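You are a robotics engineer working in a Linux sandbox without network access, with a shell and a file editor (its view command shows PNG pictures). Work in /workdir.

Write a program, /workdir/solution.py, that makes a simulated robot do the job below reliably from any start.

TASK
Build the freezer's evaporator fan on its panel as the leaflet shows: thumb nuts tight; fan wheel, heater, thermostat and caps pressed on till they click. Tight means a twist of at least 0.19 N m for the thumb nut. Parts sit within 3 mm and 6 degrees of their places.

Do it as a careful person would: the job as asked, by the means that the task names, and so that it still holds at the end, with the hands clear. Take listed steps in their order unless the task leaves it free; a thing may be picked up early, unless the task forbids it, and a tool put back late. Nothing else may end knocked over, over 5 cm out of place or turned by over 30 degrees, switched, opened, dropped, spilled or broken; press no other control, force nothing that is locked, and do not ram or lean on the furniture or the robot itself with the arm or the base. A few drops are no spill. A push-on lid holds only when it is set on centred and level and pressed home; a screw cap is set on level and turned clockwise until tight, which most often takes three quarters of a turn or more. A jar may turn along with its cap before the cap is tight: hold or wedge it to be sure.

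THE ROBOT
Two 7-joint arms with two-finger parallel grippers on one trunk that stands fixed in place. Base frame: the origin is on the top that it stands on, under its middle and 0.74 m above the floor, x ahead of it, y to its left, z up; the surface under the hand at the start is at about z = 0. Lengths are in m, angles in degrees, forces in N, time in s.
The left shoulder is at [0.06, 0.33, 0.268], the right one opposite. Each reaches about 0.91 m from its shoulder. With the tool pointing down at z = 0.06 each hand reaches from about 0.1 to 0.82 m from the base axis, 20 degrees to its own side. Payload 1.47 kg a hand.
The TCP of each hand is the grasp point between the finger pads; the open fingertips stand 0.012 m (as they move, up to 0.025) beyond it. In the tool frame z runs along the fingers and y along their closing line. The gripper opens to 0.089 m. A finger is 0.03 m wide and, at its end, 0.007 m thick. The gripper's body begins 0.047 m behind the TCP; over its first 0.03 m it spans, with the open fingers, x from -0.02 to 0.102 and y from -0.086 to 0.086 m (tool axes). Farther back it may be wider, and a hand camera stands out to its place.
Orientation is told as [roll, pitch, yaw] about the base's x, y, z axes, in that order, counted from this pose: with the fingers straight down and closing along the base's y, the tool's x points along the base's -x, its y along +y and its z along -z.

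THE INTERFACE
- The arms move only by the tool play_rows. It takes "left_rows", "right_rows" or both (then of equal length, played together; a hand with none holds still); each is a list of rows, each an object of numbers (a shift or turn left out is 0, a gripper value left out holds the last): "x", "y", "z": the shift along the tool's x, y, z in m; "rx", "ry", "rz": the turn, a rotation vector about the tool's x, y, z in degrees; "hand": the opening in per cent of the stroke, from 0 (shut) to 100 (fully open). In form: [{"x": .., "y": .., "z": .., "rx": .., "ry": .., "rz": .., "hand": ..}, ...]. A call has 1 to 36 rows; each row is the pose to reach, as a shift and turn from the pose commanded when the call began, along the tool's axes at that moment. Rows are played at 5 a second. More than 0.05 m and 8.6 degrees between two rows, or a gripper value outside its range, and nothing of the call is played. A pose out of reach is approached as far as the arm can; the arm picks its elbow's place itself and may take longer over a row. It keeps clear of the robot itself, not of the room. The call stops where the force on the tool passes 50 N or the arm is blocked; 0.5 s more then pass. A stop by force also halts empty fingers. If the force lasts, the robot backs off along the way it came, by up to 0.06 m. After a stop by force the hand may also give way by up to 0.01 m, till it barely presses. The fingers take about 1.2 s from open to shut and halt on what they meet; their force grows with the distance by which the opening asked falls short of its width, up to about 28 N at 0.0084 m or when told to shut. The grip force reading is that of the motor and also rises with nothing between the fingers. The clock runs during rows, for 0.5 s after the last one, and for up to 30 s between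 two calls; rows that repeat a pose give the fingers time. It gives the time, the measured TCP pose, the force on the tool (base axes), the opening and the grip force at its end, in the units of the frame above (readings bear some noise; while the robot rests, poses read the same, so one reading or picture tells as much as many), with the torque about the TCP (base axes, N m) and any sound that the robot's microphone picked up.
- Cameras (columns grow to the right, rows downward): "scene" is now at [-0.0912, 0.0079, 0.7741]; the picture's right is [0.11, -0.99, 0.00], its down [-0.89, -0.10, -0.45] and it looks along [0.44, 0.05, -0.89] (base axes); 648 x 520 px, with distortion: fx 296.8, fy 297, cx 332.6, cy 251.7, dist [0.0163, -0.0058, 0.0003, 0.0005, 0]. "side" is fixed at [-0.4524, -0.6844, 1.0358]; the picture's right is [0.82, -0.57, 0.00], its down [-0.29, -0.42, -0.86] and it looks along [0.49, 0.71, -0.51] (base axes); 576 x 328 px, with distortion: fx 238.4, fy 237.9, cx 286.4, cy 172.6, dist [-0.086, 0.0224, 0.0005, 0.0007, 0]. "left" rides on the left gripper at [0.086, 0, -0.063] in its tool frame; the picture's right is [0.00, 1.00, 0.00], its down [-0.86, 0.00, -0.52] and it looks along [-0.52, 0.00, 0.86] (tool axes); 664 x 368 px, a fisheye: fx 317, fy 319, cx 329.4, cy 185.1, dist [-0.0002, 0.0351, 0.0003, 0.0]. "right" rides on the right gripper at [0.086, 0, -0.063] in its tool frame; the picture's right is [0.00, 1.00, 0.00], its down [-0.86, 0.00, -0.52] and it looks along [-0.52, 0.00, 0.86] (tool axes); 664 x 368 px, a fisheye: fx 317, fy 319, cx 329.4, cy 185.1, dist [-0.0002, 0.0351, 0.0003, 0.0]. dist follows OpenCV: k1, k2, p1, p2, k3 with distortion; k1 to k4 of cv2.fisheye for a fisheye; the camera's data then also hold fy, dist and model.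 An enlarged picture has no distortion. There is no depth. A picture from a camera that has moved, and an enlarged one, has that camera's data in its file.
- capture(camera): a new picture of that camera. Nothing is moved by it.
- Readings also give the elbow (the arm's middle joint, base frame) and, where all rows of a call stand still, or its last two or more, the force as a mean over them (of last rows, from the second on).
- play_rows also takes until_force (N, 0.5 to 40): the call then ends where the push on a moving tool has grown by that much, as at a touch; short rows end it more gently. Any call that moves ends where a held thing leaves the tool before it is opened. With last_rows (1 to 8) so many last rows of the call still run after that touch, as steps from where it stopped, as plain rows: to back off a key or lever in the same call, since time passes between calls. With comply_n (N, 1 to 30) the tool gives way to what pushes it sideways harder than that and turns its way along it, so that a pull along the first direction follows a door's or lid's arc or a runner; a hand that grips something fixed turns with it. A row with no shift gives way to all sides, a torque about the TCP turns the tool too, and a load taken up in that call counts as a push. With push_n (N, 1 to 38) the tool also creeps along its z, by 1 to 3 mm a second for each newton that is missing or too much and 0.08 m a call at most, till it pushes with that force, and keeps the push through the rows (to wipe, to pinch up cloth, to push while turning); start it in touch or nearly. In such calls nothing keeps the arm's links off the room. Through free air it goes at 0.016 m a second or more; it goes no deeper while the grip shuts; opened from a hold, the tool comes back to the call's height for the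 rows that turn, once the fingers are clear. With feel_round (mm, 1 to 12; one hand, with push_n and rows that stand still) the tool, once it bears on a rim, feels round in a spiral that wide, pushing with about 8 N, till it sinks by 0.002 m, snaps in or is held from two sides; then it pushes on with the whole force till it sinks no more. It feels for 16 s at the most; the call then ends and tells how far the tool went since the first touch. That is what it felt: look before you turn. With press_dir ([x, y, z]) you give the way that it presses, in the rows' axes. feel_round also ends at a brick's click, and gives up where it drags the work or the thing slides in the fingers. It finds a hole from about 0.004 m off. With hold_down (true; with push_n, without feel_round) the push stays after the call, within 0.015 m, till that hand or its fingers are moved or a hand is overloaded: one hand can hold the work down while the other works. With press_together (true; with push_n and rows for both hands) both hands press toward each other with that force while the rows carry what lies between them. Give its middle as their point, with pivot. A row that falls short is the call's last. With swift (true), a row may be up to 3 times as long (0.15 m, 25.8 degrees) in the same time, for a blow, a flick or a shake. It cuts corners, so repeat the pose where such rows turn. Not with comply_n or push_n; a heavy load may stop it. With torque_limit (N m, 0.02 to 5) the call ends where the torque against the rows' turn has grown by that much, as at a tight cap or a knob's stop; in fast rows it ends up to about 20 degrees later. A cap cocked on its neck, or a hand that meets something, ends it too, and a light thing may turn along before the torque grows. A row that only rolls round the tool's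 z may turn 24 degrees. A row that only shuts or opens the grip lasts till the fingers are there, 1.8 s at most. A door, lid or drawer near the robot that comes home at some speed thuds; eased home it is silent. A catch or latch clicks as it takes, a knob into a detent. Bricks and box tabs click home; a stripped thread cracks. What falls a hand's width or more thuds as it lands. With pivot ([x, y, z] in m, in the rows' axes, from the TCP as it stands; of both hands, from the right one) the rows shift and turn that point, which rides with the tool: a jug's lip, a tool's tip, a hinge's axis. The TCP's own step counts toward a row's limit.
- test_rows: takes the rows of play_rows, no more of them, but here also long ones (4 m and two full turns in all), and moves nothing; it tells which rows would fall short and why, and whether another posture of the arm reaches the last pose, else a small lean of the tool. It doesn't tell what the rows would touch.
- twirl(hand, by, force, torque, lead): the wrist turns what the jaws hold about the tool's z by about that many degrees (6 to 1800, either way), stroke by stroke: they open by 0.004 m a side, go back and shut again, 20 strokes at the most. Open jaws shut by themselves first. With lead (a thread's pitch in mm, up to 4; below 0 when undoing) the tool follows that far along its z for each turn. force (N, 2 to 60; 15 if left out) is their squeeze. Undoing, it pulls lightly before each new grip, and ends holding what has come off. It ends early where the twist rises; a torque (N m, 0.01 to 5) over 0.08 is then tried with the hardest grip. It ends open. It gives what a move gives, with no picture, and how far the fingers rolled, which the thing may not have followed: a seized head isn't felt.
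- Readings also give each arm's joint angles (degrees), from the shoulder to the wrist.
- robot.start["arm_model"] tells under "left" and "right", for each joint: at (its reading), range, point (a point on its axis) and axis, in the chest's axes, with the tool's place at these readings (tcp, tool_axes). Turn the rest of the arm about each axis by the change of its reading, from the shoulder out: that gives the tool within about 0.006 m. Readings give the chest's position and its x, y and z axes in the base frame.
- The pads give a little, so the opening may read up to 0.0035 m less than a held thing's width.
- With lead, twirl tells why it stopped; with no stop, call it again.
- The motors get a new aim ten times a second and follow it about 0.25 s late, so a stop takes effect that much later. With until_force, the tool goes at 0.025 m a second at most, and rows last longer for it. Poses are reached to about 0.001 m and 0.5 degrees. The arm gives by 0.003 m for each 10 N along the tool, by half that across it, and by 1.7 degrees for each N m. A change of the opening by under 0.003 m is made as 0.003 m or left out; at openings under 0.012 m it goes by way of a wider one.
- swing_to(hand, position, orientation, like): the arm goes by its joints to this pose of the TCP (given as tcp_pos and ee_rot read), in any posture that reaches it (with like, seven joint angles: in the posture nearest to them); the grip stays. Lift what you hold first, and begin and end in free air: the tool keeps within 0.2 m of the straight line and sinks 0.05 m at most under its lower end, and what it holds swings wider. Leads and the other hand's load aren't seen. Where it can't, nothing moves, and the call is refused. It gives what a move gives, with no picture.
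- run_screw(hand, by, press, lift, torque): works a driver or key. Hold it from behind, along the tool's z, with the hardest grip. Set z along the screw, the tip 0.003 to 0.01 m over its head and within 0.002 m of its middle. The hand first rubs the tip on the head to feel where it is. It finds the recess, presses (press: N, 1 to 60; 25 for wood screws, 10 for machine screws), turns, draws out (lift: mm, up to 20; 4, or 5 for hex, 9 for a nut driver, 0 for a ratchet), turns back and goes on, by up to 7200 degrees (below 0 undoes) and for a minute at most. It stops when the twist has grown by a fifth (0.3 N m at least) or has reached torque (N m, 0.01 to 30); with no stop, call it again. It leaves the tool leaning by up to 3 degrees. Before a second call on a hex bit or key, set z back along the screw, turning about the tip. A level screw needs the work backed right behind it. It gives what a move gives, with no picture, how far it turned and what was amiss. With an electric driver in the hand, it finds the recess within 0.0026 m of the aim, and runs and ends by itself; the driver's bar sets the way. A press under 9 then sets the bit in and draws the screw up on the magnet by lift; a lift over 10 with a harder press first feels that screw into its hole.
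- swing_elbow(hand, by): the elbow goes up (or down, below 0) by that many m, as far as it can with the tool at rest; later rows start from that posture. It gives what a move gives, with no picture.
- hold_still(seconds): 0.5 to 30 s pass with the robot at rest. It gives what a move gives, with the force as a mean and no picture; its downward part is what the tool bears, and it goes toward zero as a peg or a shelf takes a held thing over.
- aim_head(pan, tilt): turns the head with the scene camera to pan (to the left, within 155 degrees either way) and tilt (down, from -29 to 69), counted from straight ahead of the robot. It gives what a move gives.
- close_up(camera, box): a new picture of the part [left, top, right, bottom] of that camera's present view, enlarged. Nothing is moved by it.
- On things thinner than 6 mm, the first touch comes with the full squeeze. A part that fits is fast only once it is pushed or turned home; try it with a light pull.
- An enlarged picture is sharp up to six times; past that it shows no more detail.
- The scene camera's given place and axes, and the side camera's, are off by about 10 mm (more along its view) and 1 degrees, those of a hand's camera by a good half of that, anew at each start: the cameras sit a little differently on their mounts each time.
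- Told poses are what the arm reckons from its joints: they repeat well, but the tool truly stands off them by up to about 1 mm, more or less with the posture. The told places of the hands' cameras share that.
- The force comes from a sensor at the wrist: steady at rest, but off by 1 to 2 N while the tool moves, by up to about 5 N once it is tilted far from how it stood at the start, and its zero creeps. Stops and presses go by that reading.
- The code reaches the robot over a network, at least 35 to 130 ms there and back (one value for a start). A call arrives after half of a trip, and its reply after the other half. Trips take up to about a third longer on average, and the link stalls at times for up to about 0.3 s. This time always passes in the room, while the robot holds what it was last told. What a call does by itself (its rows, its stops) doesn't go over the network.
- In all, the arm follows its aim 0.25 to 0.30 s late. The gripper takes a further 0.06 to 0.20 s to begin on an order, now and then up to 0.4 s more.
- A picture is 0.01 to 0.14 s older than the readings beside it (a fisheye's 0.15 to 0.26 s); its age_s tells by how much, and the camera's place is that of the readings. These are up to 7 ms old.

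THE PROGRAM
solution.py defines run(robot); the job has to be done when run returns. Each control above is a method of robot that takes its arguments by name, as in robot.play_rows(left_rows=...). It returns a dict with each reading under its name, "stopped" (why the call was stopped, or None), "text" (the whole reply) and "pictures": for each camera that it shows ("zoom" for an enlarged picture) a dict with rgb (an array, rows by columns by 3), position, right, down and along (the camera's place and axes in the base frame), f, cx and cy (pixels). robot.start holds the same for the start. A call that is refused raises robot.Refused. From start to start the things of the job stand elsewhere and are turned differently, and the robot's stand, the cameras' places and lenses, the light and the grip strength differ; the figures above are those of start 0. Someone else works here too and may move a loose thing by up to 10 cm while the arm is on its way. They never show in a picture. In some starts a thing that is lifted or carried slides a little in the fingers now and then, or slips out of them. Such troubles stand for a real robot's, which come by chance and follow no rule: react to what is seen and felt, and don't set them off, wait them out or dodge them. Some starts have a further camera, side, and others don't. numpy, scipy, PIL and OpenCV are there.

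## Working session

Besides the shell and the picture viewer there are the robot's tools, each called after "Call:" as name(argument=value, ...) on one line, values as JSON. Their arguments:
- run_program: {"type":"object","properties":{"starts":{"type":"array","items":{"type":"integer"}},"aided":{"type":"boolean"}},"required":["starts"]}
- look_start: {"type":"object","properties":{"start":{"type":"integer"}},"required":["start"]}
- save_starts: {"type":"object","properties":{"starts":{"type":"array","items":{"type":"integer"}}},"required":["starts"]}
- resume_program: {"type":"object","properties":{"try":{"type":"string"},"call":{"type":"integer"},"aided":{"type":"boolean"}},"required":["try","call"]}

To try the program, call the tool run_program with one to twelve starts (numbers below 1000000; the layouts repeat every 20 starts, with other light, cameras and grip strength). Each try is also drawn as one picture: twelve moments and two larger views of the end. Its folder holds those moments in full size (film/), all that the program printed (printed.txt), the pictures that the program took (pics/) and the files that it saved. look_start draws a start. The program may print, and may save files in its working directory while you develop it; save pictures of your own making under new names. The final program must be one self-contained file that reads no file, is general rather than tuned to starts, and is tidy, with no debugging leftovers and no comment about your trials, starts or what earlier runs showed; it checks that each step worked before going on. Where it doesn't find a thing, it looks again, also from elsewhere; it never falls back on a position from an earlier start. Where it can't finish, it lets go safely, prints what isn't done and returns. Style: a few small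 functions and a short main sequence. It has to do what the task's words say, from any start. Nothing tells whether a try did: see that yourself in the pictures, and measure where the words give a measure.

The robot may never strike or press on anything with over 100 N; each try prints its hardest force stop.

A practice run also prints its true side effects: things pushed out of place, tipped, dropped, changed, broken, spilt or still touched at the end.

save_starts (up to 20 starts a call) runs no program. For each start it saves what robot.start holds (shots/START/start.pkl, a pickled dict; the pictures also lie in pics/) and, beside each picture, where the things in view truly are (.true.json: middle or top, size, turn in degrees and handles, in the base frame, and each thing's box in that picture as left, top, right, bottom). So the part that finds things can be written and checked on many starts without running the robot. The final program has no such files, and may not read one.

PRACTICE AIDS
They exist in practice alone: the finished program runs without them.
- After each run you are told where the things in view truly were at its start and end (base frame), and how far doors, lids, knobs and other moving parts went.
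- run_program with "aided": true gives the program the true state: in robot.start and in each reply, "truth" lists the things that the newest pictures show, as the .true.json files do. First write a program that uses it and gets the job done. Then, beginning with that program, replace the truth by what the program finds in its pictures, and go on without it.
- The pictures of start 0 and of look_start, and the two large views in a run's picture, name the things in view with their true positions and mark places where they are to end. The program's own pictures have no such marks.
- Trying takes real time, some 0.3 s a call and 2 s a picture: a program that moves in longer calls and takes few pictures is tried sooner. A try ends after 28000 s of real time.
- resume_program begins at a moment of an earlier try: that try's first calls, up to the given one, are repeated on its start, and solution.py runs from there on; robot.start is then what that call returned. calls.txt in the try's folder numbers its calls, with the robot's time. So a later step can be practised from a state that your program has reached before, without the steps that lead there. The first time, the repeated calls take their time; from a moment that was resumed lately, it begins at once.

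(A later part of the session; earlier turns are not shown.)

```bash
cd /workdir; cat src/e_bench.py src/f_work.py; cat dev/debug.py dev/e4.py dev/mk.sh dev/lib.py dev/mont.py
```

```text
# ---------------------------------------------------------------- finding things

TRAY = 4   # the height of the trays' floors
TILES = np.array([(x, y) for x in range(100, 600, 90) for y in range(-630, 700, 90)])
LOOKOUTS = [(330, 330, 90), (330, -230, 270), (330, 460, 90), (330, -110, 270), (330, 200, 90), (330, -360, 270),
            (420, 330, 180), (420, -260, 180), (300, 420, 270), (300, -330, 90), (330, 60, 90), (330, 60, 270)]


class Trouble(Exception):
    """The job can't go on."""


@dataclass(eq=False)
class Thing:
    part: Part
    pose: np.ndarray


class Bench:
    """What is known of the work: the panel's pose, the steps done, and the loose parts."""

    def __init__(self):
        self.panel, self.done, self.loose = None, [], []

    def mounted(self):
        return [(step.part.shape, self.panel @ step.seat) for step in self.done]

    def solids(self, but=None):
        loose = [(thing.part.shape, thing.pose) for thing in self.loose if thing is not but]
        return [(PANEL, self.panel)] + self.mounted() + loose

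    def missing(self):
        """The kinds of parts of which fewer are known than are still needed."""
        needed = [step.part for step in STEPS[len(self.done):]]
        known = [thing.part for thing in self.loose]
        return [part for part in dict.fromkeys(needed) if known.count(part) < needed.count(part)]


def level(T):
    return upright(*T[:2, 3], 0, yaw_of(T))


def fit_panel(view, bench, start, rough, others=()):
    """The panel's pose in a picture, or None if it isn't near start."""
    def others_at(T):
        return [(step.part.shape, T @ step.seat) for step in bench.done] + list(others)

    if rough:
        start = fit([view], PANEL, level(start), (8, 8, rough, 0.5, 0.5, 3), 6, others_at(start)).pose
    found = fit([view], PANEL_DETAILS, start, (1.5, 1.5, 1, 0.25, 0.25, 0.5), 1.5, others_at(start), raised(start, 80))
    return found.pose if found.share > 0.45 and found.count > 80 else None


def search_panel(view, bench, middle, radius, others=()):
    mounted = [(step.part.shape, step.seat) for step in bench.done]
    for _, start in search(view, PANEL, np.eye(4), middle, radius, range(0, 360, 3), 4, mounted):
        found = fit_panel(view, bench, start, 4, others)
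        if found is not None:
            return found


def hover(hand, x, y, z=CARRY, prefer=180):
    """Brings the hand over a place, with its camera turned about the way that is preferred."""
    yaws = sorted(range(0, 360, 15), key=lambda yaw: abs(wrapped(yaw - prefer)))
    return any(hand.swing(upright(x, y, z, yaw) @ DOWN) for yaw in yaws)


def find_panel(hand, bench):
    for x, y, yaw in ((310, 70, 90), (310, 70, 270), (310, 170, 180), (310, -30, 180), (400, 70, 90), (240, 70, 270)):
        if hover(hand, x, y, 320, yaw):
            found = search_panel(hand.look(), bench, (x, y), 220)
            if found is not None:
                bench.panel = found
                return
    raise Trouble("the panel was not found")


def calibrate(hand, bench):
    """Finds how the camera sits on the hand, from pictures of the panel while the wrist turns."""
    x, y = bench.panel[:2, 3]
    outward = np.degrees(np.arctan2(y - 330 * hand.side, x - 60))
    seen = []
    for turn in (45, 135, 225, 315):
        goal = upright(x, y, CARRY, outward + turn) @ DOWN
        hand.move(goal) if seen else hand.swing(goal)
        view = hand.look()
        found = fit_panel(view, bench, bench.panel, 4)
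        found = search_panel(view, bench, (x, y), 130) if found is None else found
        if found is not None:
            seen.append((hand.pose, inverse(view.camera) @ found))
    if len(seen) < 3:
        raise Trouble("the panel could not be measured")

    def errors(v):
        panel, mount = level(bench.panel) @ pose((*v[6:8], 0), v[8:]), pose(v[:3], v[3:6]) @ MOUNT
        wrong = [as_vector(inverse(panel @ upright(z=80)) @ tool @ mount @ T @ upright(z=80)) for tool, T in seen]
        return np.r_[(np.array(wrong) / (0.2, 0.2, 0.3, 0.08, 0.08, 0.08)).ravel(), v[:6] / (5, 5, 5, 0.6, 0.6, 0.6)]

    best = least_squares(errors, np.zeros(11), loss="soft_l1").x
    hand.mount = pose(best[:3], best[3:6]) @ MOUNT
    bench.panel = level(bench.panel @ upright(*best[6:8], 0, best[10]))


def has_colour(view, part, T):
    radius, height = part.patch
    a = np.arange(12) * np.pi / 6
    return COLOURS[part.colour](*view.colour(moved(T, np.c_[radius * np.cos(a), radius * np.sin(a), 0 * a + height])))


def share_in_sight(view, part, T, others):
    """How much of a part's outline the picture would show."""
    eye = moved(inverse(T), view.camera[:3, 3])
    points = part.shape.edges(eye, 3)[0]
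    return view.shows(moved(T, points[~part.shape.hides(points, eye, -0.2)]), others).mean()


def fit_loose(view, part, start, others, slack=3.0, least=0.55):
    """The pose of a loose part near start, or None if the picture doesn't show it there."""
    turn = 3 if part.period else 0.01
    found = fit([view], part.shape, start, (slack, slack, 1.5, 0.1, 0.1, turn), slack, others)
    if found.share > least and found.count > 15 and has_colour(view, part, found.pose):
        return found.pose


def overlaps(part, T, solids):
    points = part.shape.edges(np.array([0, 0, 500.0]), 4)[0]
    points = moved(T, np.vstack([points, points * (0.5, 0.5, 0) + (0, 0, 2)]))
    return any(shape.distances(moved(inverse(place), points)).min() < -1.2 for shape, place in solids)


def survey(hand, bench):
    """Brings the list of loose parts up to date with what the hand's camera sees."""
    view, middle = hand.look(), hand.pose[:2, 3]
    for thing in list(bench.loose):
        others = bench.solids(but=thing)
        if np.hypot(*(thing.pose[:2, 3] - middle)) < 150 and share_in_sight(view, thing.part, thing.pose, others) > 0.6:
            found = fit_loose(view, thing.part, thing.pose, others)
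            if found is None:
                bench.loose.remove(thing)
            else:
                thing.pose = found
    pixels = view.project(np.c_[TILES, np.zeros(len(TILES))])[0] / view.rgb.shape[1::-1]
    tiles = TILES[(np.abs(pixels - 0.5) < 0.6).all(1) & (np.hypot(*(TILES - middle).T) < 230)]
    for part in sorted(bench.missing(), key=lambda part: -part.size):
        cell = 3 if part.period else 1.5
        yaws = np.arange(0, part.period or 1, 110 * cell / part.size)
        guesses = [guess for tile in tiles for guess in search(view, part.shape, upright(z=TRAY + part.rest), tile, 46, yaws, cell)]
        for score, start in sorted(guesses, key=lambda guess: -guess[0])[:12]:
            if part in bench.missing() and score > 0.3 and not overlaps(part, start, bench.solids()):
                found = fit_loose(view, part, start, bench.solids(), least=0.65)
                if found is not None and share_in_sight(view, part, found, bench.solids()) > 0.6:
                    bench.loose.append(Thing(part, found))


# ---------------------------------------------------------------- choosing a way to hold

ROBOT = Shape(bulk=[(60, 330, 62, 0, 350), (60, -330, 62, 0, 350), (-100, 100, -35, 35, 0, 800)])
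LEAFLET = Shape(bulk=[(0, 200, -230, 230, -50, 450)])
OPENING = 11   # how much wider than a part the jaws stand to take it or to let it go


def obstacles(bench, but=None):
    """What a hand must keep off. The leaflet leans back somewhere behind the panel."""
    corners = moved(bench.panel, [(x, y, 0) for x in PLATE[:2] for y in PLATE[2:4]])
    leaflet = pose((max(500, corners[:, 0].max() + 15), corners[:, 1].mean(), 0), (0, 15, 0))
    return bench.solids(but) + [(ROBOT, np.eye(4)), (LEAFLET, leaflet)]


def crowding(T, gap, solids):
    """A cost that grows as the gripper's underside comes close to things."""
    underside = [(x, y, z1) for x0, x1, y0, y1, _, z1 in gripper(gap)
                 for x in np.linspace(x0, x1, int(x1 - x0) // 4 + 2) for y in np.linspace(y0, y1, int(y1 - y0) // 4 + 2)]
    points = moved(T, underside)
    distances = np.concatenate([shape.distances(moved(inverse(place), points)) for shape, place in solids])
    return 100 * np.exp(-np.maximum(distances, -6) / 2).sum()


def overhead(T):
    return raised(T, CARRY - T[2, 3])


def arrive(hand, goals, gap, solids, dislike=lambda T: 0):
    """Brings the hand over the best of these poses, in a posture in which it can go down to it; returns which."""
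    options = []
    for k, goal in enumerate(goals):
        cost = crowding(goal, gap, solids) + dislike(goal) + 2 * (180 - tilt_of(goal))
        near = hand.reach(goal @ upright(z=-247)) < (215 if goal[2, 3] < 120 else 200)
        for wrist, extra in ((0, 150 * near), (150 * hand.side, 25), (-150 * hand.side, 40)):
            joints = [postures(hand.side, T, wrist) for T in (goal, overhead(goal))]
            if all(joints):
                options.append((cost + extra + 12 * (joints[0][0][6] / 170) ** 4, k, wrist))
    for _, k, wrist in sorted(options)[:8]:
        if hand.swing(overhead(goals[k]), wrist) and hand.can_move(goals[k]):
            return k
    raise Trouble("the arm can't get there")


def grips(part, leans):
    """Poses of the tool that hold a part, in the part's frame."""
    turns = range(0, 360, 15) if part.round_grip else (part.across, part.across + 180)
    return [pose(part.tips) @ upright(z=15 * abs(np.sin(np.radians(lean))), yaw=turn) @ pose(turn=(0, lean, 0))
            @ upright(z=finger_length(part.width)) @ DOWN for turn in turns for lean in leans]


# ---------------------------------------------------------------- taking a part

def take(hand, bench, thing):
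    """Picks a loose part up; tells whether that worked."""
    part = thing.part
    options = grips(part, (0, -12) if hand.reach(thing.pose) < 150 and part is not NUT else (0,))
    gap = part.width + OPENING
    grip = options[arrive(hand, [thing.pose @ option for option in options], gap, obstacles(bench, thing))]
    survey(hand, bench)
    if thing not in bench.loose:
        return False
    hand.open(gap)
    hand.move(raised(thing.pose @ grip, 40))
    view = hand.look(moved(thing.pose, (0, 0, part.patch[1] / 2)), 2 * max(part.size, part.patch[1] / 2) + 30)
    found = fit_loose(view, part, thing.pose, bench.solids(but=thing))
    if found is not None and not hand.move(found @ grip, 5, until_force=6):
        hand.open(0)
        if abs(hand.gap - part.width) < 4:
            hand.part, hand.held = part, inverse(hand.pose) @ found
        else:
            hand.open(gap)
    bench.loose.remove(thing)
    hand.lift(20, 8)
    hand.move(overhead(hand.pose))
    return hand.part is not None


# ---------------------------------------------------------------- putting it on

def measure_held(hand, bench):
    """Measures how the part sits between the fingers."""
    part, T = hand.part, hand.pose @ hand.held
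    middle, size = moved(T, (0, 0, part.patch[1] / 2)), 2 * max(part.size, part.patch[1] / 2) + 16
    views = [hand.look(middle + side * hand.pose[:3, 1], size) for side in ((-50, 50) if part.size > 80 else (0,))]
    tips = hand.pose @ upright(z=finger_length(part.width) - 5)
    found = fit(views, part.shape, T, (2, 0.7, 1, 0.5, 2, 1.5 if part.period else 0.01), 1.5, bench.solids(), tips)
    hand.held = inverse(hand.pose) @ found.pose


def measure_panel(hand, bench, rough=0):
    view, held = hand.look(), [(hand.part.shape, hand.pose @ hand.held)] if hand.part else []
    found = fit_panel(view, bench, bench.panel, rough, held)
    if found is None:
        found = search_panel(view, bench, bench.panel[:2, 3], 130, held)
    if found is None:
        raise Trouble("the panel is lost")
    bench.panel = found


def height(hand, bench):
    """The held part's height in the panel's frame."""
    return (inverse(bench.panel) @ hand.pose @ hand.held)[2, 3]


def line_up(hand, bench, step):
    """Brings the held part just over its seat; returns the seat, turned as the part is."""
    def goal(seat, z):
        return bench.panel @ raised(seat, z - seat[2, 3]) @ inverse(hand.held)

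    def facing_away(T):
        return 4 * (1 + unit(moved(bench.panel, (20, 0, 0)) - T[:3, 3]) @ T[:3, 0])

    seats = [step.seat @ upright(yaw=turn) for turn in range(0, 360, step.part.period or 15)]
    goals = [goal(seat, seat[2, 3]) for seat in seats]
    seat = seats[arrive(hand, goals, step.part.width + OPENING, obstacles(bench), facing_away)]
    for rough, over in ((1.5, 28), (0, 5)):
        measure_held(hand, bench)
        measure_panel(hand, bench, rough)
        hand.move(goal(seat, step.entry + over), 40 if rough else 8)
    measure_held(hand, bench)
    measure_panel(hand, bench)
    return seat


def put_on(hand, bench, step):
    seat = line_up(hand, bench, step)

    def sink(z, pace, force):
        return hand.move(bench.panel @ raised(seat, z - seat[2, 3]) @ inverse(hand.held), pace, until_force=force)

    sink(step.entry + 1.5, 1, 6)
    if not sink(max(step.entry - 4, seat[2, 3] - 1.5), 0.8, 6) and step.entry - 4 > seat[2, 3]:
        if step.entry - 8 < seat[2, 3] or not sink(seat[2, 3] + 3, 4, 8):
            sink(seat[2, 3] - 2, 0.8, 6)
    return seat


def let_go(hand):
    hand.open(hand.part.width + OPENING)
    hand.part = hand.held = None
    hand.lift(25, 10)


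# ================================================================ development hooks
import pickle, base64, zlib, os
np.set_printoptions(precision=2, suppress=True, linewidth=220)
DBG = {"n": 0, "calls": 0, "pics": True, "last": None, "items": [], "t": 0}
_LOG = open("log.txt", "w", buffering=1)
def say(*a): print(f"[{DBG['calls']} {DBG['t']:.0f}s]", *a, file=_LOG)
def _name(shape):
    for k, v in globals().items():
        if v is shape or (isinstance(v, Part) and v.shape is shape): return k
    return "?"
def _flush():
    v = DBG["last"]
    if v is None or not DBG["pics"]: return
    im = np.ascontiguousarray(v.rgb[..., ::-1].astype(np.uint8)); raw = im.copy()
    for shape, T, others, share in DBG["items"]:
        P, px, n = v.edges(shape, T, 5 * apart(v.camera, T) / v.lens[0, 0], others)
        if not len(P): continue
        off, st = v.nearest_edges(px, n, 2.5)
        for p, o, t in zip(px, off, st):
            cv2.circle(im, tuple(np.round(p * 16).astype(int)), 14, ((0, 255, 0) if share > .45 else (255, 200, 0)) if t > 0 and abs(o) < 1.3 else (0, 0, 255), -1, cv2.LINE_AA, 4)
    cv2.putText(im, v.tag, (5, 18), 0, .6, (0, 255, 255), 2)
    cv2.imwrite(f"v{v.tag}.jpg", im, [1, 88])
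    pickle.dump(dict(png=cv2.imencode(".jpg", raw, [1, 97])[1], lens=v.lens, camera=v.camera, tool=v.tool, gap=v.gap, state=v.state), open(f"v{v.tag}.pkl", "wb"))
    DBG["last"], DBG["items"] = None, []
_look, _fit = Hand.look, fit
def look(self, *a, **k):
    _flush(); v = _look(self, *a, **k); DBG["n"] += 1
    v.tag, v.tool, v.gap, v.state = f"{DBG['calls']:04d}", self.pose, self.gap, dump_state(); DBG["last"] = v; return v
Hand.look = look
def fit(views, shape, start, slack, reach=3.0, others=(), frame=None):
    f = _fit(views, shape, start, slack, reach, others, frame)
    if views[-1] is DBG["last"]:
        DBG["items"] = [i for i in DBG["items"] if not (apart(i[1], f.pose) < 12 and (i[0] is shape or i[0] is PANEL))] + [(shape, f.pose, list(others), f.share)]
    if DBG.get("fits", True) and shape is not PANEL and (f.share > .4 or apart(views[-1].camera, start) < 200):
        sd = np.sqrt(np.diag(np.linalg.inv(f.information)))
        say("   fit", _name(shape), f"{f.share:.2f}/{f.count}", as_vector(f.pose), "d", np.r_[f.pose[:3, 3] - start[:3, 3], as_vector(f.pose @ inverse(start))[3:]], "sd", sd[:3])
    return f
def dump_state():
    if "bench" not in DBG: return None
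    b, hs = DBG["bench"], DBG["hands"]
    return dict(panel=b.panel, done=len(b.done), loose=[(_name(t.part.shape), t.pose) for t in b.loose],
                hands=[(h.mount, h.part and _name(h.part.shape), h.held, h.parked) for h in hs], extra={k: v for k, v in vars(b).items() if k not in ("panel", "done", "loose")})
def load_state(s, b, hs):
    b.panel, b.done, b.loose = s["panel"], STEPS[:s["done"]], [Thing(globals()[n], T) for n, T in s["loose"]]
    for k, v in s.get("extra", {}).items(): setattr(b, k, v)
    for h, (m, p, held, parked) in zip(hs, s["hands"]): h.mount, h.part, h.held, h.parked = m, p and globals()[p], held, parked
_hinit, _binit = Hand.__init__, Bench.__init__
def hinit(self, *a):
    _hinit(self, *a); DBG.setdefault("hands", []).append(self)
def binit(self, *a):
    _binit(self, *a); DBG["bench"] = self
Hand.__init__, Bench.__init__ = hinit, binit
class Spy:
    def __init__(s, r): s.r, s.start, s.Refused = r, r.start, r.Refused
    def __getattr__(s, k):
        f = getattr(s.r, k)
        def g(**a):
            DBG["calls"] += 1
            try: r = f(**a)
            except s.r.Refused as e:
                say("REFUSED", k, {x: y for x, y in a.items() if "rows" not in x and x != "like"}, str(e)[:200]); raise
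            DBG["t"] = r.get("time", DBG["t"])
            h = a.get("hand") or ("left" if "left_rows" in a else "right")
            extra = [l for l in r["text"].split("\n") if not l.startswith(("time", "left", "right", "chest", "head"))]
            if k == "test_rows":
                if "short" in r["text"]: say("test", r["text"][:200])
            elif k not in ("close_up", "capture") and (DBG.get("moves", True) or extra):
                say(k, h, {x: y for x, y in a.items() if "rows" not in x and x not in ("like", "hand", "position", "orientation")} or "", np.array(r[h + "_tcp_pos"]) * 1000, r[h + "_ee_rot"], "F", r[h + "_contact_force"], "gap", round(r[h + "_finger_gap"] * 1000, 1),
                    np.round(r[h + "_joint angles"]).astype(int) if k == "swing_to" else "", *extra)
            return r
        return g
def run(robot):
    robot = Spy(robot)
    left, right = Hand(robot, "left"), Hand(robot, "right"); bench = Bench()
    try:
        hover(left, 240, 520, 300, 180)
        find_panel(right, bench); calibrate(right, bench); say("mount", as_vector(right.mount @ inverse(MOUNT)), as_vector(bench.panel))
        hover(right, 330, -230, CARRY, 270); survey(right, bench); say([p.name for p in bench.missing()])
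        hover(right, 240, -520, 300, 180)
        calibrate(left, bench); say("mount", as_vector(left.mount @ inverse(MOUNT)), as_vector(bench.panel))
        hover(left, 330, 330, CARRY, 90); survey(left, bench); say([p.name for p in bench.missing()])
        for step in STEPS[:6]:
            say("=====", step.part.name); DBG["s"] = dump_state()
            thing = next(t for t in bench.loose if t.part is step.part)
            if not take(left, bench, thing): break
            put_on(left, bench, step)
            say("height", height(left, bench), step.seat[2, 3], as_vector(inverse(bench.panel @ step.seat) @ left.pose @ left.held))
            if height(left, bench) > step.seat[2, 3] + 2.5: left.look(); break
            let_go(left); bench.done.append(step); left.look(); left.move(overhead(left.pose))
    finally: _flush()
cd /workdir; cat src/[a-z]_*.py dev/debug.py "$@" > solution.py
import glob,pickle,os
for _f in sorted(glob.glob('/workdir/src/[a-z]_*.py')): exec(compile(open(_f).read(),_f,'exec'))
np.set_printoptions(precision=2,suppress=True,linewidth=200)
def told(p):
    T=np.eye(4); T[:3,:3]=Rotation.from_matrix(np.c_[p['right'],p['down'],p['along']]).as_matrix(); T[:3,3]=np.array(p['position'])*1000; return T
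def toolpose(st,h):
    T=np.eye(4); T[:3,:3]=Rotation.from_euler('xyz',st[h+'_ee_rot'],degrees=True).as_matrix()@np.diag([-1.,1,-1]); T[:3,3]=np.array(st[h+'_tcp_pos'])*1000; return T
def draw(view,items,up=2,step=1.5,img=None):
    im=cv2.resize(view.rgb[...,::-1].astype(np.uint8),None,fx=up,fy=up,interpolation=cv2.INTER_CUBIC) if img is None else img
    for k,(s,T) in enumerate(items):
        P,px,n=view.edges(s,T,step,[it for j,it in enumerate(items) if j!=k])
        if not len(P): continue
        off,st=view.nearest_edges(px,n,2.5)
        for p,o,t in zip(px,off,st):
            cv2.circle(im,tuple(np.round(((p+.5)*up-.5)*16).astype(int)),12,(0,255,0) if t>0 and abs(o)<1.3 else (0,0,255),-1,cv2.LINE_AA,4)
    return im
def mont(out,ims,cols):
    ims=list(ims)
    while len(ims)%cols: ims.append(np.zeros_like(ims[0]))
    cv2.imwrite(out,np.vstack([np.hstack(ims[r:r+cols]) for r in range(0,len(ims),cols)]))
def refine(model,th,free,V,Ts,slack,reaches=(3,2,1.5,1,.7,.5,.4,.4),others=lambda i:(),shared=False,stepmm=1.5,thprior=3.):
    """joint fit of model numbers and poses"""
    th=dict(th); Ts=[T.copy() for T in Ts]; T0=[T.copy() for T in Ts]; nf=len(free); nv=1 if shared else len(V)
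    for reach in reaches:
        H=np.zeros((nf+6*nv,)*2); g=np.zeros(nf+6*nv); S=model(th); Sd=[model({**th,k:th[k]+1e-4}) for k in free]; hits=[]
        for i,(v,T) in enumerate(zip(V,Ts)):
            eye=moved(inverse(T),v.camera[:3,3]); P,Dn=S.edges(eye,stepmm)
            ok=~S.hides(P,eye,-.2); ok[ok]=v.shows(moved(T,P[ok]),others(i))
            X=moved(T,P[ok]); px,dep=v.project(X); al=unit(v.project(X+.1*Dn[ok]@T[:3,:3].T)[0]-px); n=np.c_[-al[:,1],al[:,0]]
            span=max(2.5,reach*v.lens[0,0]/np.median(dep)); off,st=v.nearest_edges(px,n,span)
            pull=np.array([((v.project(X+.01*a)[0]-px)*n).sum(1)/.01 for a in np.eye(3)]).T
            J=np.zeros((len(X),nf+6*nv)); o=nf+(0 if shared else 6*i)
            J[:,o:o+6]=np.c_[pull,np.radians(np.cross(X-T[:3,3],pull))]
            for k,s in enumerate(Sd):
                P2=s.edges(eye,stepmm)[0]
                if len(P2)==len(P): J[:,k]=(((P2-P)[ok]@T[:3,:3].T)*pull).sum(1)/1e-4
            w=np.minimum(st/8,1)/(1+(off/(.35*span))**2)/(.6*span)**2
            H+=J.T@(J*w[:,None]); g+=J.T@(w*off); hits.append(((st>0)&(abs(off)<1.3)).mean())
        H[:nf,:nf]+=np.eye(nf)/thprior**2
        for i in range(nv):
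            o=nf+6*i; pr=np.diag(1/np.square(np.array(slack,float))); H[o:o+6,o:o+6]+=pr
            g[o:o+6]-=pr@np.r_[Ts[i][:3,3]-T0[i][:3,3],as_vector(Ts[i]@inverse(T0[i]))[3:]]
        d=np.linalg.solve(H,g)
        for k,key in enumerate(free): th[key]+=d[k]
        for i in range(len(V)):
            o=nf+(0 if shared else 6*i); F=pose(Ts[i][:3,3]); Ts[i]=F@pose(d[o:o+3],d[o+3:o+6])@inverse(F)@Ts[i]
    sd=np.sqrt(np.diag(np.linalg.inv(H)))
    print(', '.join(f'{k}={th[k]:.2f}({s:.2f})' for k,s in zip(free,sd))); print('hits',np.round(hits,2))
    return th,Ts
import sys,cv2,numpy as np
out,cols,*fs=sys.argv[1:]; cols=int(cols)
ims=[cv2.imread(f) for f in fs]
H=max(i.shape[0] for i in ims); W=max(i.shape[1] for i in ims)
ims=[cv2.copyMakeBorder(i,0,H-i.shape[0],0,W-i.shape[1],0) for i in ims]
while len(ims)%cols: ims.append(np.zeros_like(ims[0]))
cv2.imwrite(out,np.vstack([np.hstack(ims[r:r+cols]) for r in range(0,len(ims),cols)]))
```

View /workdir/start0/pics/000_scene.png

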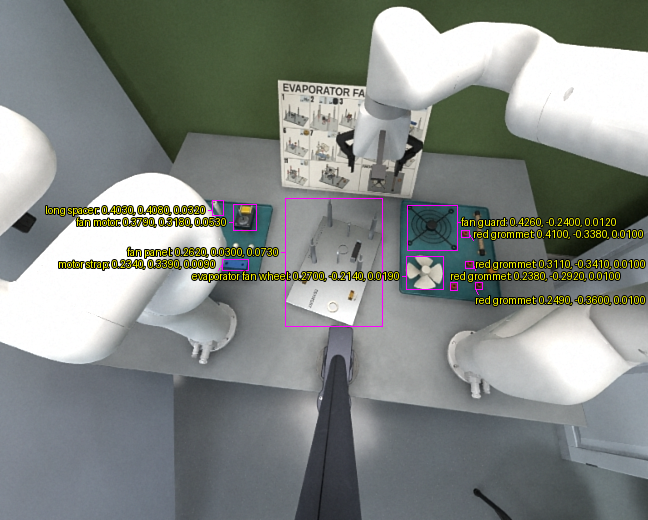

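```bash
cd /workdir; ls runs/009_start3 viz | head -120; cat runs/009_start3/log.txt | cut -c1-220 | sed -n '1,400p' | grep -v '^\[[0-9]* [0-9]*s\]    fit' | head -70; cat shots/3/pics/*scene.true.json | head -c 1500
```

```text
runs/009_start3:
calls.txt
film
film.png
log.txt
pics
printed.txt
solution.py
v0003.jpg
v0003.pkl
v0005.jpg
v0005.pkl
v0007.jpg
v0007.pkl
v0009.jpg
v0009.pkl
v0011.jpg
v0011.pkl
v0013.jpg
v0013.pkl
v0016.jpg
v0016.pkl
v0018.jpg
v0018.pkl
v0020.jpg
v0020.pkl
v0022.jpg
v0022.pkl
v0024.jpg
v0024.pkl
v0027.jpg
v0027.pkl
v0030.jpg
v0030.pkl
v0037.jpg
v0037.pkl
v0038.jpg
v0038.pkl
v0040.jpg
v0040.pkl
v0041.jpg
v0041.pkl
v0043.jpg
v0043.pkl
v0044.jpg
v0044.pkl
v0051.jpg
v0051.pkl
v0055.jpg
v0055.pkl
v0058.jpg
v0058.pkl
v0065.jpg
v0065.pkl
v0066.jpg
v0066.pkl
v0068.jpg
v0068.pkl
v0069.jpg
v0069.pkl
v0071.jpg
v0071.pkl
v0072.jpg
v0072.pkl
v0079.jpg
v0079.pkl
v0083.jpg
v0083.pkl
v0086.jpg
v0086.pkl
v0093.jpg
v0093.pkl
v0094.jpg
v0094.pkl
v0096.jpg
v0096.pkl
v0097.jpg
v0097.pkl
v0099.jpg
v0099.pkl
v0100.jpg
v0100.pkl
v0106.jpg
v0106.pkl
v0110.jpg
v0110.pkl
v0113.jpg
v0113.pkl

viz:
a.png
b.png
leaf0.png
leaf1.png
m0.png
m1.png
[1 3s] swing_to left  [239.8 519.9 300.4] [0.0, 0.1, -179.8] F [0.2, 0.1, -0.3] gap 88.8 [-48 -44   1 141   1  82 -47]
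[2 10s] swing_to right  [310.3  70.5 319.8] [-0.2, 0.2, 90.2] F [0.1, -0.1, -0.2] gap 88.8 [ 36  -2  22 103   0  78 148]
[4 14s] swing_to right  [287.7  89.8 245. ] [0.2, 0.1, 106.5] F [0.0, 0.1, 0.1] gap 88.8 [ 38   1  24 113   0  66 135]
[6 19s] play_rows right  [288.7  89.8 245. ] [0.0, 0.1, -163.6] F [0.1, 0.0, 0.0] gap 88.8 
[8 25s] play_rows right  [288.1  90.  244.6] [0.0, -0.1, -73.6] F [-0.2, -0.2, 0.0] gap 88.8 
[10 32s] play_rows right  [288.9  89.8 244.8] [0.0, 0.1, 16.5] F [-0.1, -0.3, 0.0] gap 88.8 
[11 32s] mount [ 2.56 -2.31  4.    0.19  0.15  0.03] [291.36  86.24   0.     0.     0.   -86.11]
[12 37s] swing_to right  [ 329.7 -230.7  244.4] [0.0, 0.3, -89.9] F [0.0, -0.3, 0.0] gap 88.8 [ 21 -38   0 147   0  70 -70]
[13 37s] ['spacer', 'bush', 'motor', 'strap', 'thumb nut', 'cap']
[14 51s] swing_to right  [ 239.8 -520.1  300. ] [0.0, 0.3, 179.7] F [0.2, 0.0, -0.2] gap 88.8 [-48 -44   1 142   1  82 -47]
[15 54s] swing_to left  [291.   85.7 244.1] [0.1, -0.3, -1.7] F [0.2, 0.2, -0.1] gap 88.8 [  47  -27    0  140    0   67 -135]
[17 58s] play_rows left  [291.3  86.7 246.1] [0.1, 0.3, 88.6] F [0.3, -0.3, 0.0] gap 88.8 
[19 63s] play_rows left  [291.9  86.7 244.7] [-0.1, 0.0, 178.8] F [0.1, 0.2, -0.2] gap 88.8 
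[21 67s] play_rows left  [291.2  85.7 244.7] [-0.1, 0.0, -91.9] F [0.1, 0.0, 0.0] gap 88.8 
[22 67s] mount [-2.34  1.16  1.79 -0.62 -0.29 -0.02] [290.77  86.93   0.     0.     0.   -87.07]
[23 73s] swing_to left  [330.4 329.9 244.8] [-0.2, 0.2, 90.2] F [0.2, -0.1, -0.1] gap 88.8 [  2 -42  -2 149  -1  72 -89]
[24 73s] []
[24 73s] ===== spacer
[25 82s] swing_to left  [379.5 390.5 245.2] [0.1, -0.1, -120.1] F [-0.1, -0.4, 0.1] gap 88.8 [-11 -29   0 141   0  68  49]
[28 85s] play_rows left  [379.2 390.5 245. ] [0.0, -0.1, -120.2] F [0.0, -0.5, 0.1] gap 24.8 
[29 87s] play_rows left  [378.9 390.5 100.7] [-0.1, 0.2, -119.8] F [0.1, -0.3, -0.1] gap 24.8 
[31 90s] play_rows left {'until_force': 6} [379.9 389.4  60.9] [0.0, 0.2, -119.8] F [0.0, -0.4, 0.2] gap 24.8 
[32 91s] play_rows left  [380.  389.4  60.9] [0.0, 0.2, -119.8] F [0.1, -0.4, 0.2] gap 14.0 
[33 93s] play_rows left  [380.7 389.8  81.1] [0.0, 0.2, -119.8] F [0.1, -0.3, -0.3] gap 14.0 
[34 94s] play_rows left  [380.2 389.7 244.8] [0.0, -0.2, -120.2] F [0.3, -0.3, -0.1] gap 14.0 
[35 97s] swing_to left  [289.  132.2 244.5] [0.2, 0.2, -131.9] F [0.1, -0.2, -0.3] gap 14.0 [ 38 -34   2 145   1  69  88]
[39 99s] play_rows left  [288.4 133.5 173.3] [0.2, 0.2, -131.9] F [0.0, -0.3, 0.0] gap 14.0 
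[42 102s] play_rows left  [288.4 132.9 149.4] [-0.1, -0.1, -131.9] F [0.3, -0.5, 0.1] gap 14.0 
[45 104s] play_rows left {'until_force': 6} [288.4 132.7 146.6] [0.3, 0.2, -131.9] F [0.3, -0.4, 0.2] gap 14.0 
[46 107s] play_rows left {'until_force': 6} [288.3 132.8 140.8] [-0.1, -0.1, -131.9] F [0.5, -0.2, 0.1] gap 14.0 
[47 111s] play_rows left {'until_force': 8} [288.2 131.8  70.6] [0.2, 0.1, -131.9] F [0.4, 0.1, -0.1] gap 14.0 
[48 113s] play_rows left {'until_force': 6} [288.2 132.7  69.1] [0.2, 0.1, -131.9] F [-0.3, -0.5, 0.7] gap 14.0  stopped in row 7 (left hand): the force on the tool changed by as much as was asked; the commanded pose now
[48 113s] height 11.632301088212621 10.0 [ 0.33 -0.08  1.63  0.04 -0.12 74.99]
[49 114s] play_rows left  [288.2 132.7  69. ] [0.2, 0.1, -131.9] F [0.2, -0.6, 0.4] gap 24.8 
[50 116s] play_rows left  [288.1 132.   93.9] [0.2, 0.1, -131.9] F [0.2, -0.6, 0.0] gap 24.8 
[52 118s] play_rows left  [288.3 132.6 245. ] [0.2, 0.2, -131.9] F [-0.1, -0.5, 0.0] gap 24.8 
[52 118s] ===== spacer
[53 121s] swing_to left  [371.4 445.2 245.4] [-0.1, -0.1, -164.9] F [0.3, -0.5, -0.1] gap 24.8 [-20 -28  -1 140   0  68  -5]
[56 122s] play_rows left  [371.5 444.7 245.2] [-0.2, -0.1, -164.9] F [0.1, -0.6, -0.2] gap 24.8 
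[57 124s] play_rows left  [371.3 445.  100. ] [0.0, 0.0, -165.0] F [0.2, -0.3, 0.3] gap 24.8 
[59 127s] play_rows left {'until_force': 6} [371.2 443.3  61.3] [0.0, 0.0, -165.0] F [-0.1, -0.5, 0.3] gap 24.8 
[60 129s] play_rows left  [371.1 443.5  61.2] [0.0, 0.0, -165.1] F [-0.1, -0.6, 0.3] gap 14.0 
[61 130s] play_rows left  [371.5 443.5  80.9] [0.0, 0.0, -165.1] F [0.3, -0.2, -0.3] gap 14.0 
[62 132s] play_rows left  [370.6 443.7 245.4] [-0.1, 0.0, -165.0] F [0.1, -0.6, -0.3] gap 14.0 
[63 134s] swing_to left  [292.1  39.  244.9] [0.0, 0.1, -162.6] F [0.1, 0.0, -0.1] gap 14.0 [ 49 -20   2 134   1  66  68]
[67 137s] play_rows left  [292.4  40.8 173.7] [0.0, 0.1, -162.1] F [0.2, -0.5, 0.2] gap 14.0 
[70 139s] play_rows left  [293.2  40.1 149.5] [0.4, -0.1, -162.7] F [0.0, -0.6, 0.2] gap 14.0 
[73 142s] play_rows left {'until_force': 6} [293.8  39.6 146.3] [-0.3, -0.4, -162.1] F [0.4, -0.7, 0.3] gap 14.0 
[74 144s] play_rows left {'until_force': 6} [292.8  40.9 141.6] [0.3, -0.1, -162.1] F [0.3, -0.2, 0.2] gap 14.0 
[75 148s] play_rows left {'until_force': 8} [292.8  40.4  70.3] [0.3, -0.2, -162.2] F [0.2, -0.5, 0.3] gap 14.0 
[76 150s] play_rows left {'until_force': 6} [293.1  40.   69.3] [0.3, -0.2, -162.7] F [0.2, -0.3, 0.7] gap 14.0  stopped in row 7 (left hand): the force on the tool changed by as much as was asked; the commanded pose now
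[76 150s] height 11.647675516994347 10.0 [ 0.54 -0.13  1.65 -0.16 -0.07 89.6 ]
[77 152s] play_rows left  [293.1  40.   69.2] [0.3, -0.2, -162.7] F [0.2, -0.7, -0.1] gap 24.8 
[78 153s] play_rows left  [293.5  40.1  94.5] [0.4, -0.1, -162.6] F [0.4, -0.4, -0.1] gap 24.8 
[80 155s] play_rows left  [293.4  39.7 244.2] [0.3, -0.1, -162.6] F [0.3, -0.4, 0.1] gap 24.8 
[80 155s] ===== bush
[81 158s] swing_to left  [311.7 434.7 245.2] [0.2, 0.1, -165.1] F [0.3, -0.5, -0.1] gap 24.8 [-22 -41  -1 149   0  72  -7]
[84 160s] play_rows left  [311.6 434.7 244.8] [0.1, 0.1, -165.1] F [0.4, -0.8, 0.1] gap 34.8 
[85 161s] play_rows left  [311.9 434.3  74.5] [-0.2, 0.0, -165.0] F [0.0, -0.5, 0.0] gap 34.8 
[87 165s] play_rows left {'until_force': 6} [311.6 432.7  34. ] [-0.1, 0.0, -165.0] F [0.0, -0.3, 0.2] gap 34.8 
[88 166s] play_rows left  [311.7 432.7  34.1] [-0.1, 0.0, -165.0] F [0.4, 0.1, 0.2] gap 20.4 
[89 168s] play_rows left  [311.6 432.7  54.3] [-0.2, 0.0, -165.0] F [0.2, -0.5, -0.2] gap 20.4 
[90 169s] play_rows left  [311.9 433.7 245.1] [-0.1, 0.0, -164.9] F [0.1, -0.3, -0.3] gap 20.4 
[91 172s] swing_to left  [290.5  85.5 245. ] [0.0, -0.1, 92.9] F [0.2, -0.3, -0.1] gap 20.4 [ 47 -27   0 140   0  67 -40]
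[95 175s] play_rows left  [290.   86.1  75.3] [0.1, 0.0, 92.9] F [0.2, -0.3, -0.2] gap 20.4 
[98 177s] play_rows left  [290.5  83.4  55.2] [-0.2, 1.5, 92.9] F [0.0, -0.7, 0.2] gap 20.4 
[101 180s] play_rows left {'until_force': 6} [289.7  83.2  52.7] [-0.2, 1.5, 92.9] F [0.2, -0.5, 0.0] gap 20.4 
[102 182s] play_rows left {'until_force': 6} [289.8  84.3  47.2] [-0.2, 1.9, 92.9] F [0.0, -0.7, 0.1] gap 20.4 
[103 183s] play_rows left {'until_force': 6} [289.9  84.2  46.9] [-0.2, 1.9, 92.9] F [-0.1, -0.6, 0.0] gap 20.4  stopped in row 3 (left hand): the force on the tool changed by as much as was asked; the commanded pose now
[103 183s] height 11.332023601531148 10.0 [ -0.24   0.08   1.33   0.06  -0.08 -14.98]
{"time_s": 0.0, "things": [{"name": "fan panel", "centre": [0.294, 0.031, 0.073], "size": [0.29, 0.19, 0.145], "yaw": -87.0, "tilt": 0, "foot_top_z": [0.0, 0.145], "box": [282, 224, 377, 296]}, {"name": "motor bush", "centre": [0.312, 0.434, 0.011], "size": [0.024, 0.024, 0.014], "yaw": -81.0, "tilt": 0, "foot_top_z": [0.004, 0.018], "box": [201, 254, 211, 263]}, {"name": "motor bush", "centre": [0.321, 0.377, 0.011], "size": [0.024, 0.024, 0.014], "yaw": -81.0, "tilt": 0, "foot_top_z": [0.004, 0.018], "box": [219, 253, 228, 261]}, {"name": "fan motor", "centre": [0.367, 0.298, 0.053], "size": [0.048, 0.072, 0.091], "yaw": -81.0, "tilt": 0, "foot_top_z": [0.007, 0.098], "box": [240, 229, 256, 253]}, {"name": "long spacer", "centre": [0.371, 0.445, 0.032], "size": [0.014, 0.014, 0.056], "yaw": -81.0, "tilt": 0, "foot_top_z": [0.004, 0.06], "box": [198, 233, 210, 246]}, {"name": "long spacer", "centre": [0.379, 0.39, 0.032], "size": [0.014, 0.014, 0.056], "yaw": -81.0, "tilt": 0, "foot_top_z": [0.004, 0.06], "box": [215, 232, 226, 244]}, {"name": "motor strap", "centre":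 [0.221, 0.301, 0.009], "size": [0.116, 0.024, 0.009], "yaw": -81.0, "tilt": 0, "foot_top_z": [0.004, 0.013], "box": [222, 279, 261, 292]}, {"name": "fan guard", "centre": [0.376, -0.24, 0.012], "size": [0.144, 0.144, 0.016], "yaw": -90.0, "tilt": 0, "foot_top_z": [0.004, 0.02], "box": [386, 225, 435, 263]}, {"name": "red grommet", "centre": [0.251, -0.379, 0.01], "size": [0.016, 0.016, 0.012], "yaw": -62.0, "ti
```

View /workdir/viz/leaf0.png

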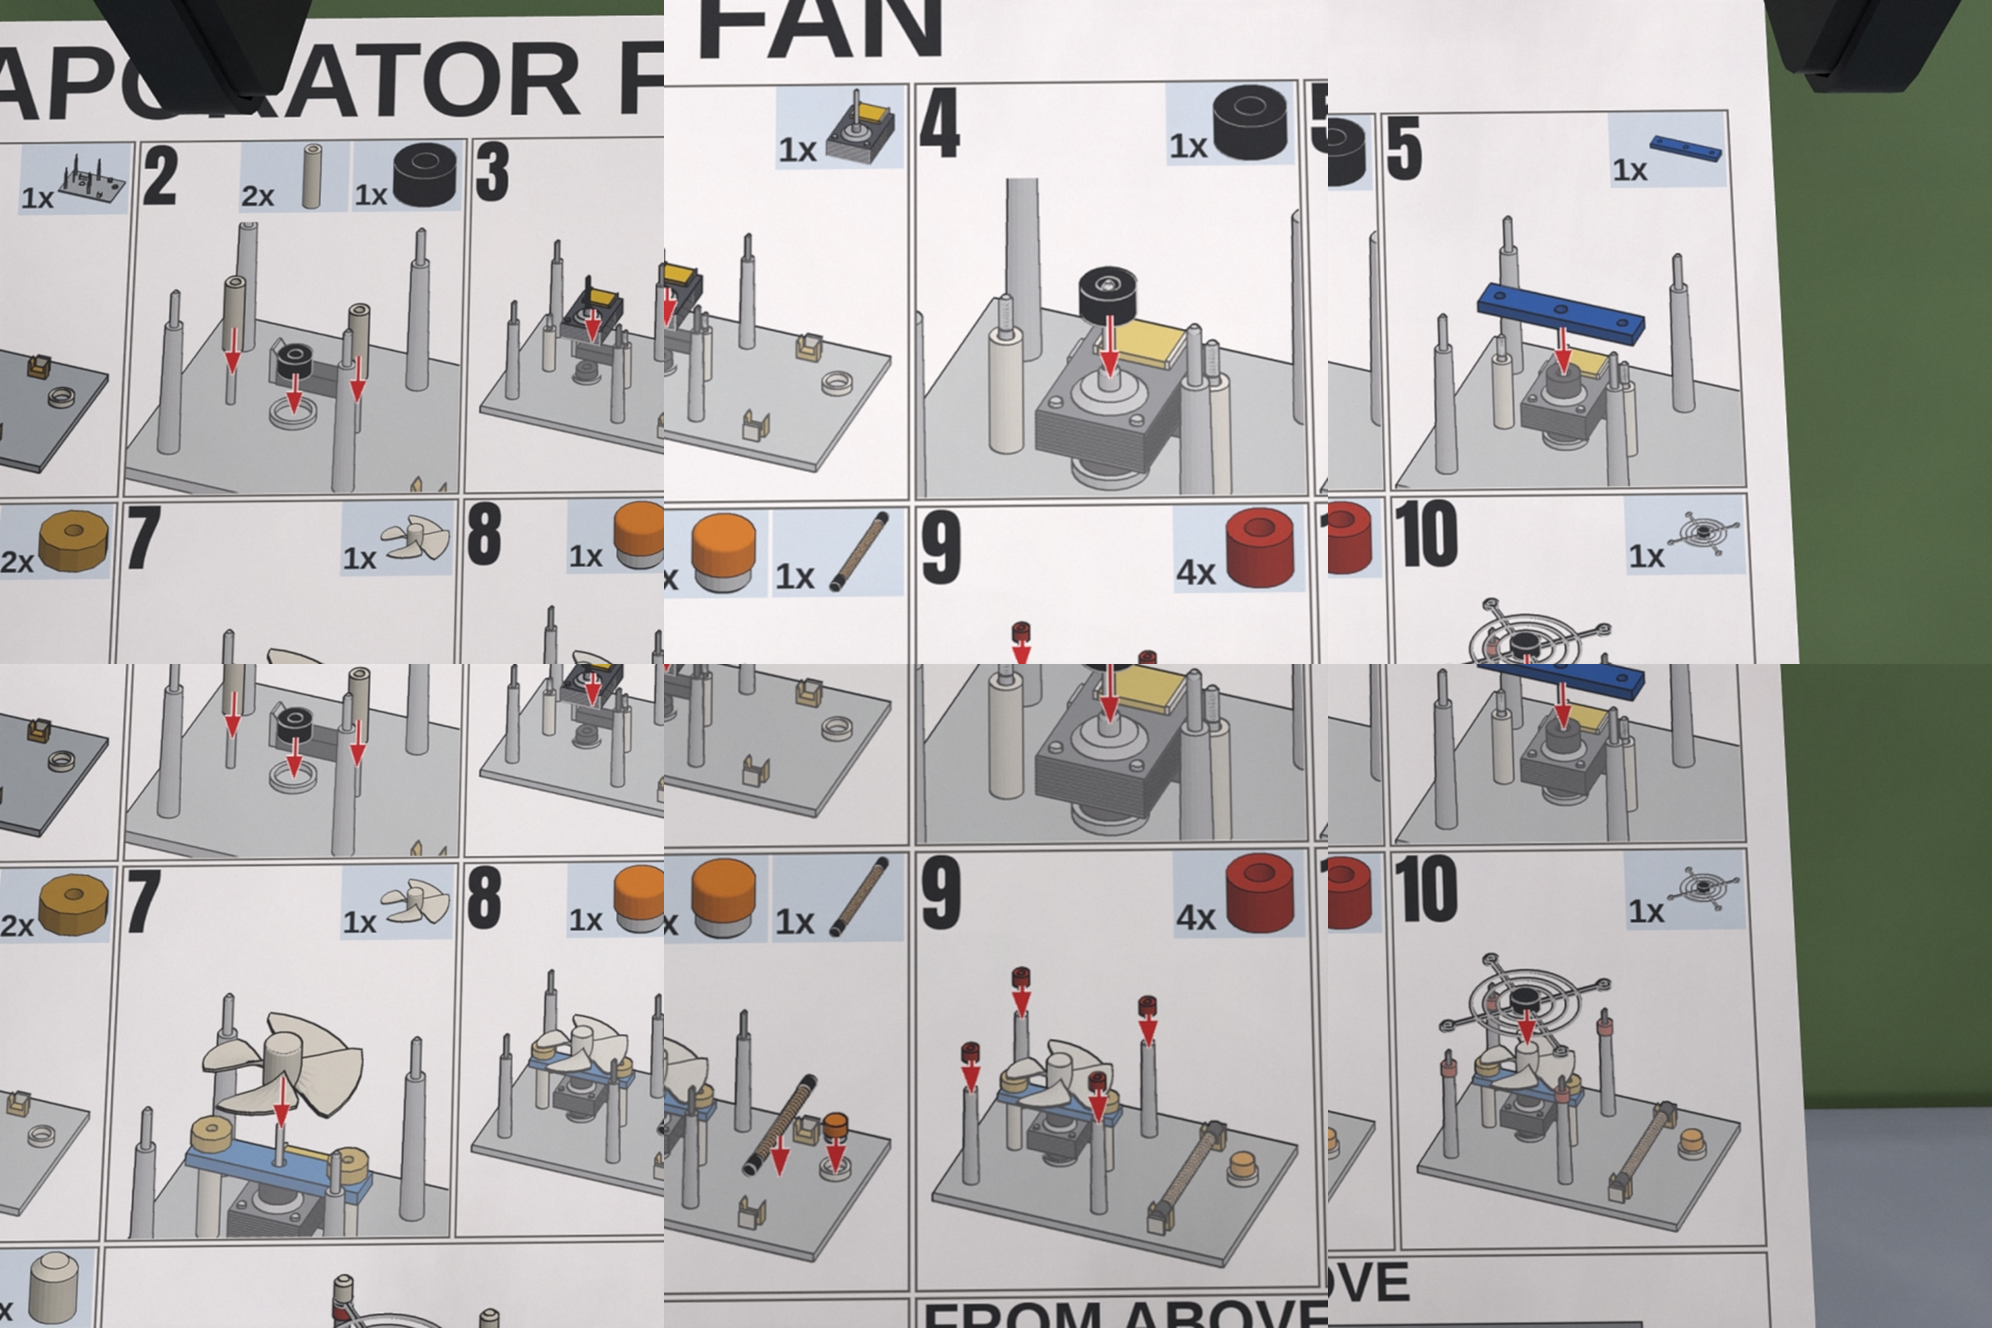

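```bash
cd /workdir; python3 -c "
import cv2
for f in ['viz/leaf0.png','viz/leaf1.png']: print(cv2.imread(f).shape)"; cat runs/009_start3/calls.txt | sed -n '20,30p;75,115p' | cut -c1-200; cat runs/009_start3/printed.txt | head
```

```text
(1328, 1992, 3)
(1328, 1992, 3)
20 63.1 s close_up
21 67.2 s play_rows
22 67.5 s close_up
23 72.6 s swing_to
24 72.9 s close_up
25 82.3 s swing_to
26 82.5 s test_rows
27 82.8 s close_up
28 85.1 s play_rows
29 86.7 s play_rows
30 87.1 s close_up
75 148.5 s play_rows
76 150.5 s play_rows
77 151.6 s play_rows
78 153.1 s play_rows
79 153.4 s close_up
80 155.1 s play_rows
81 157.7 s swing_to
82 157.8 s test_rows
83 158.2 s close_up
84 159.6 s play_rows
85 161.4 s play_rows
86 161.8 s close_up
87 164.6 s play_rows
88 166.0 s play_rows
89 167.5 s play_rows
90 169.4 s play_rows
91 172.1 s swing_to
92 172.2 s test_rows
93 172.5 s close_up
94 173.0 s close_up
95 175.1 s play_rows
96 175.4 s close_up
97 175.8 s close_up
98 177.4 s play_rows
99 177.8 s close_up
100 178.2 s close_up
101 179.8 s play_rows
102 182.0 s play_rows
103 183.2 s play_rows
104 184.5 s play_rows
105 186.0 s play_rows
106 186.3 s close_up
107 188.3 s play_rows
108 190.1 s swing_to
109 190.2 s test_rows
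110 190.5 s close_up
111 192.5 s play_rows
112 194.4 s play_rows
113 194.7 s close_up
114 197.2 s play_rows
115 198.7 s play_rows
solution.py:92: RuntimeWarning: divide by zero encountered in scalar divide
  grazing = (r0 + (r1 - r0) * (eye[2] - z0) / (z1 - z0)) / np.hypot(eye[0] - x, eye[1] - y)
```

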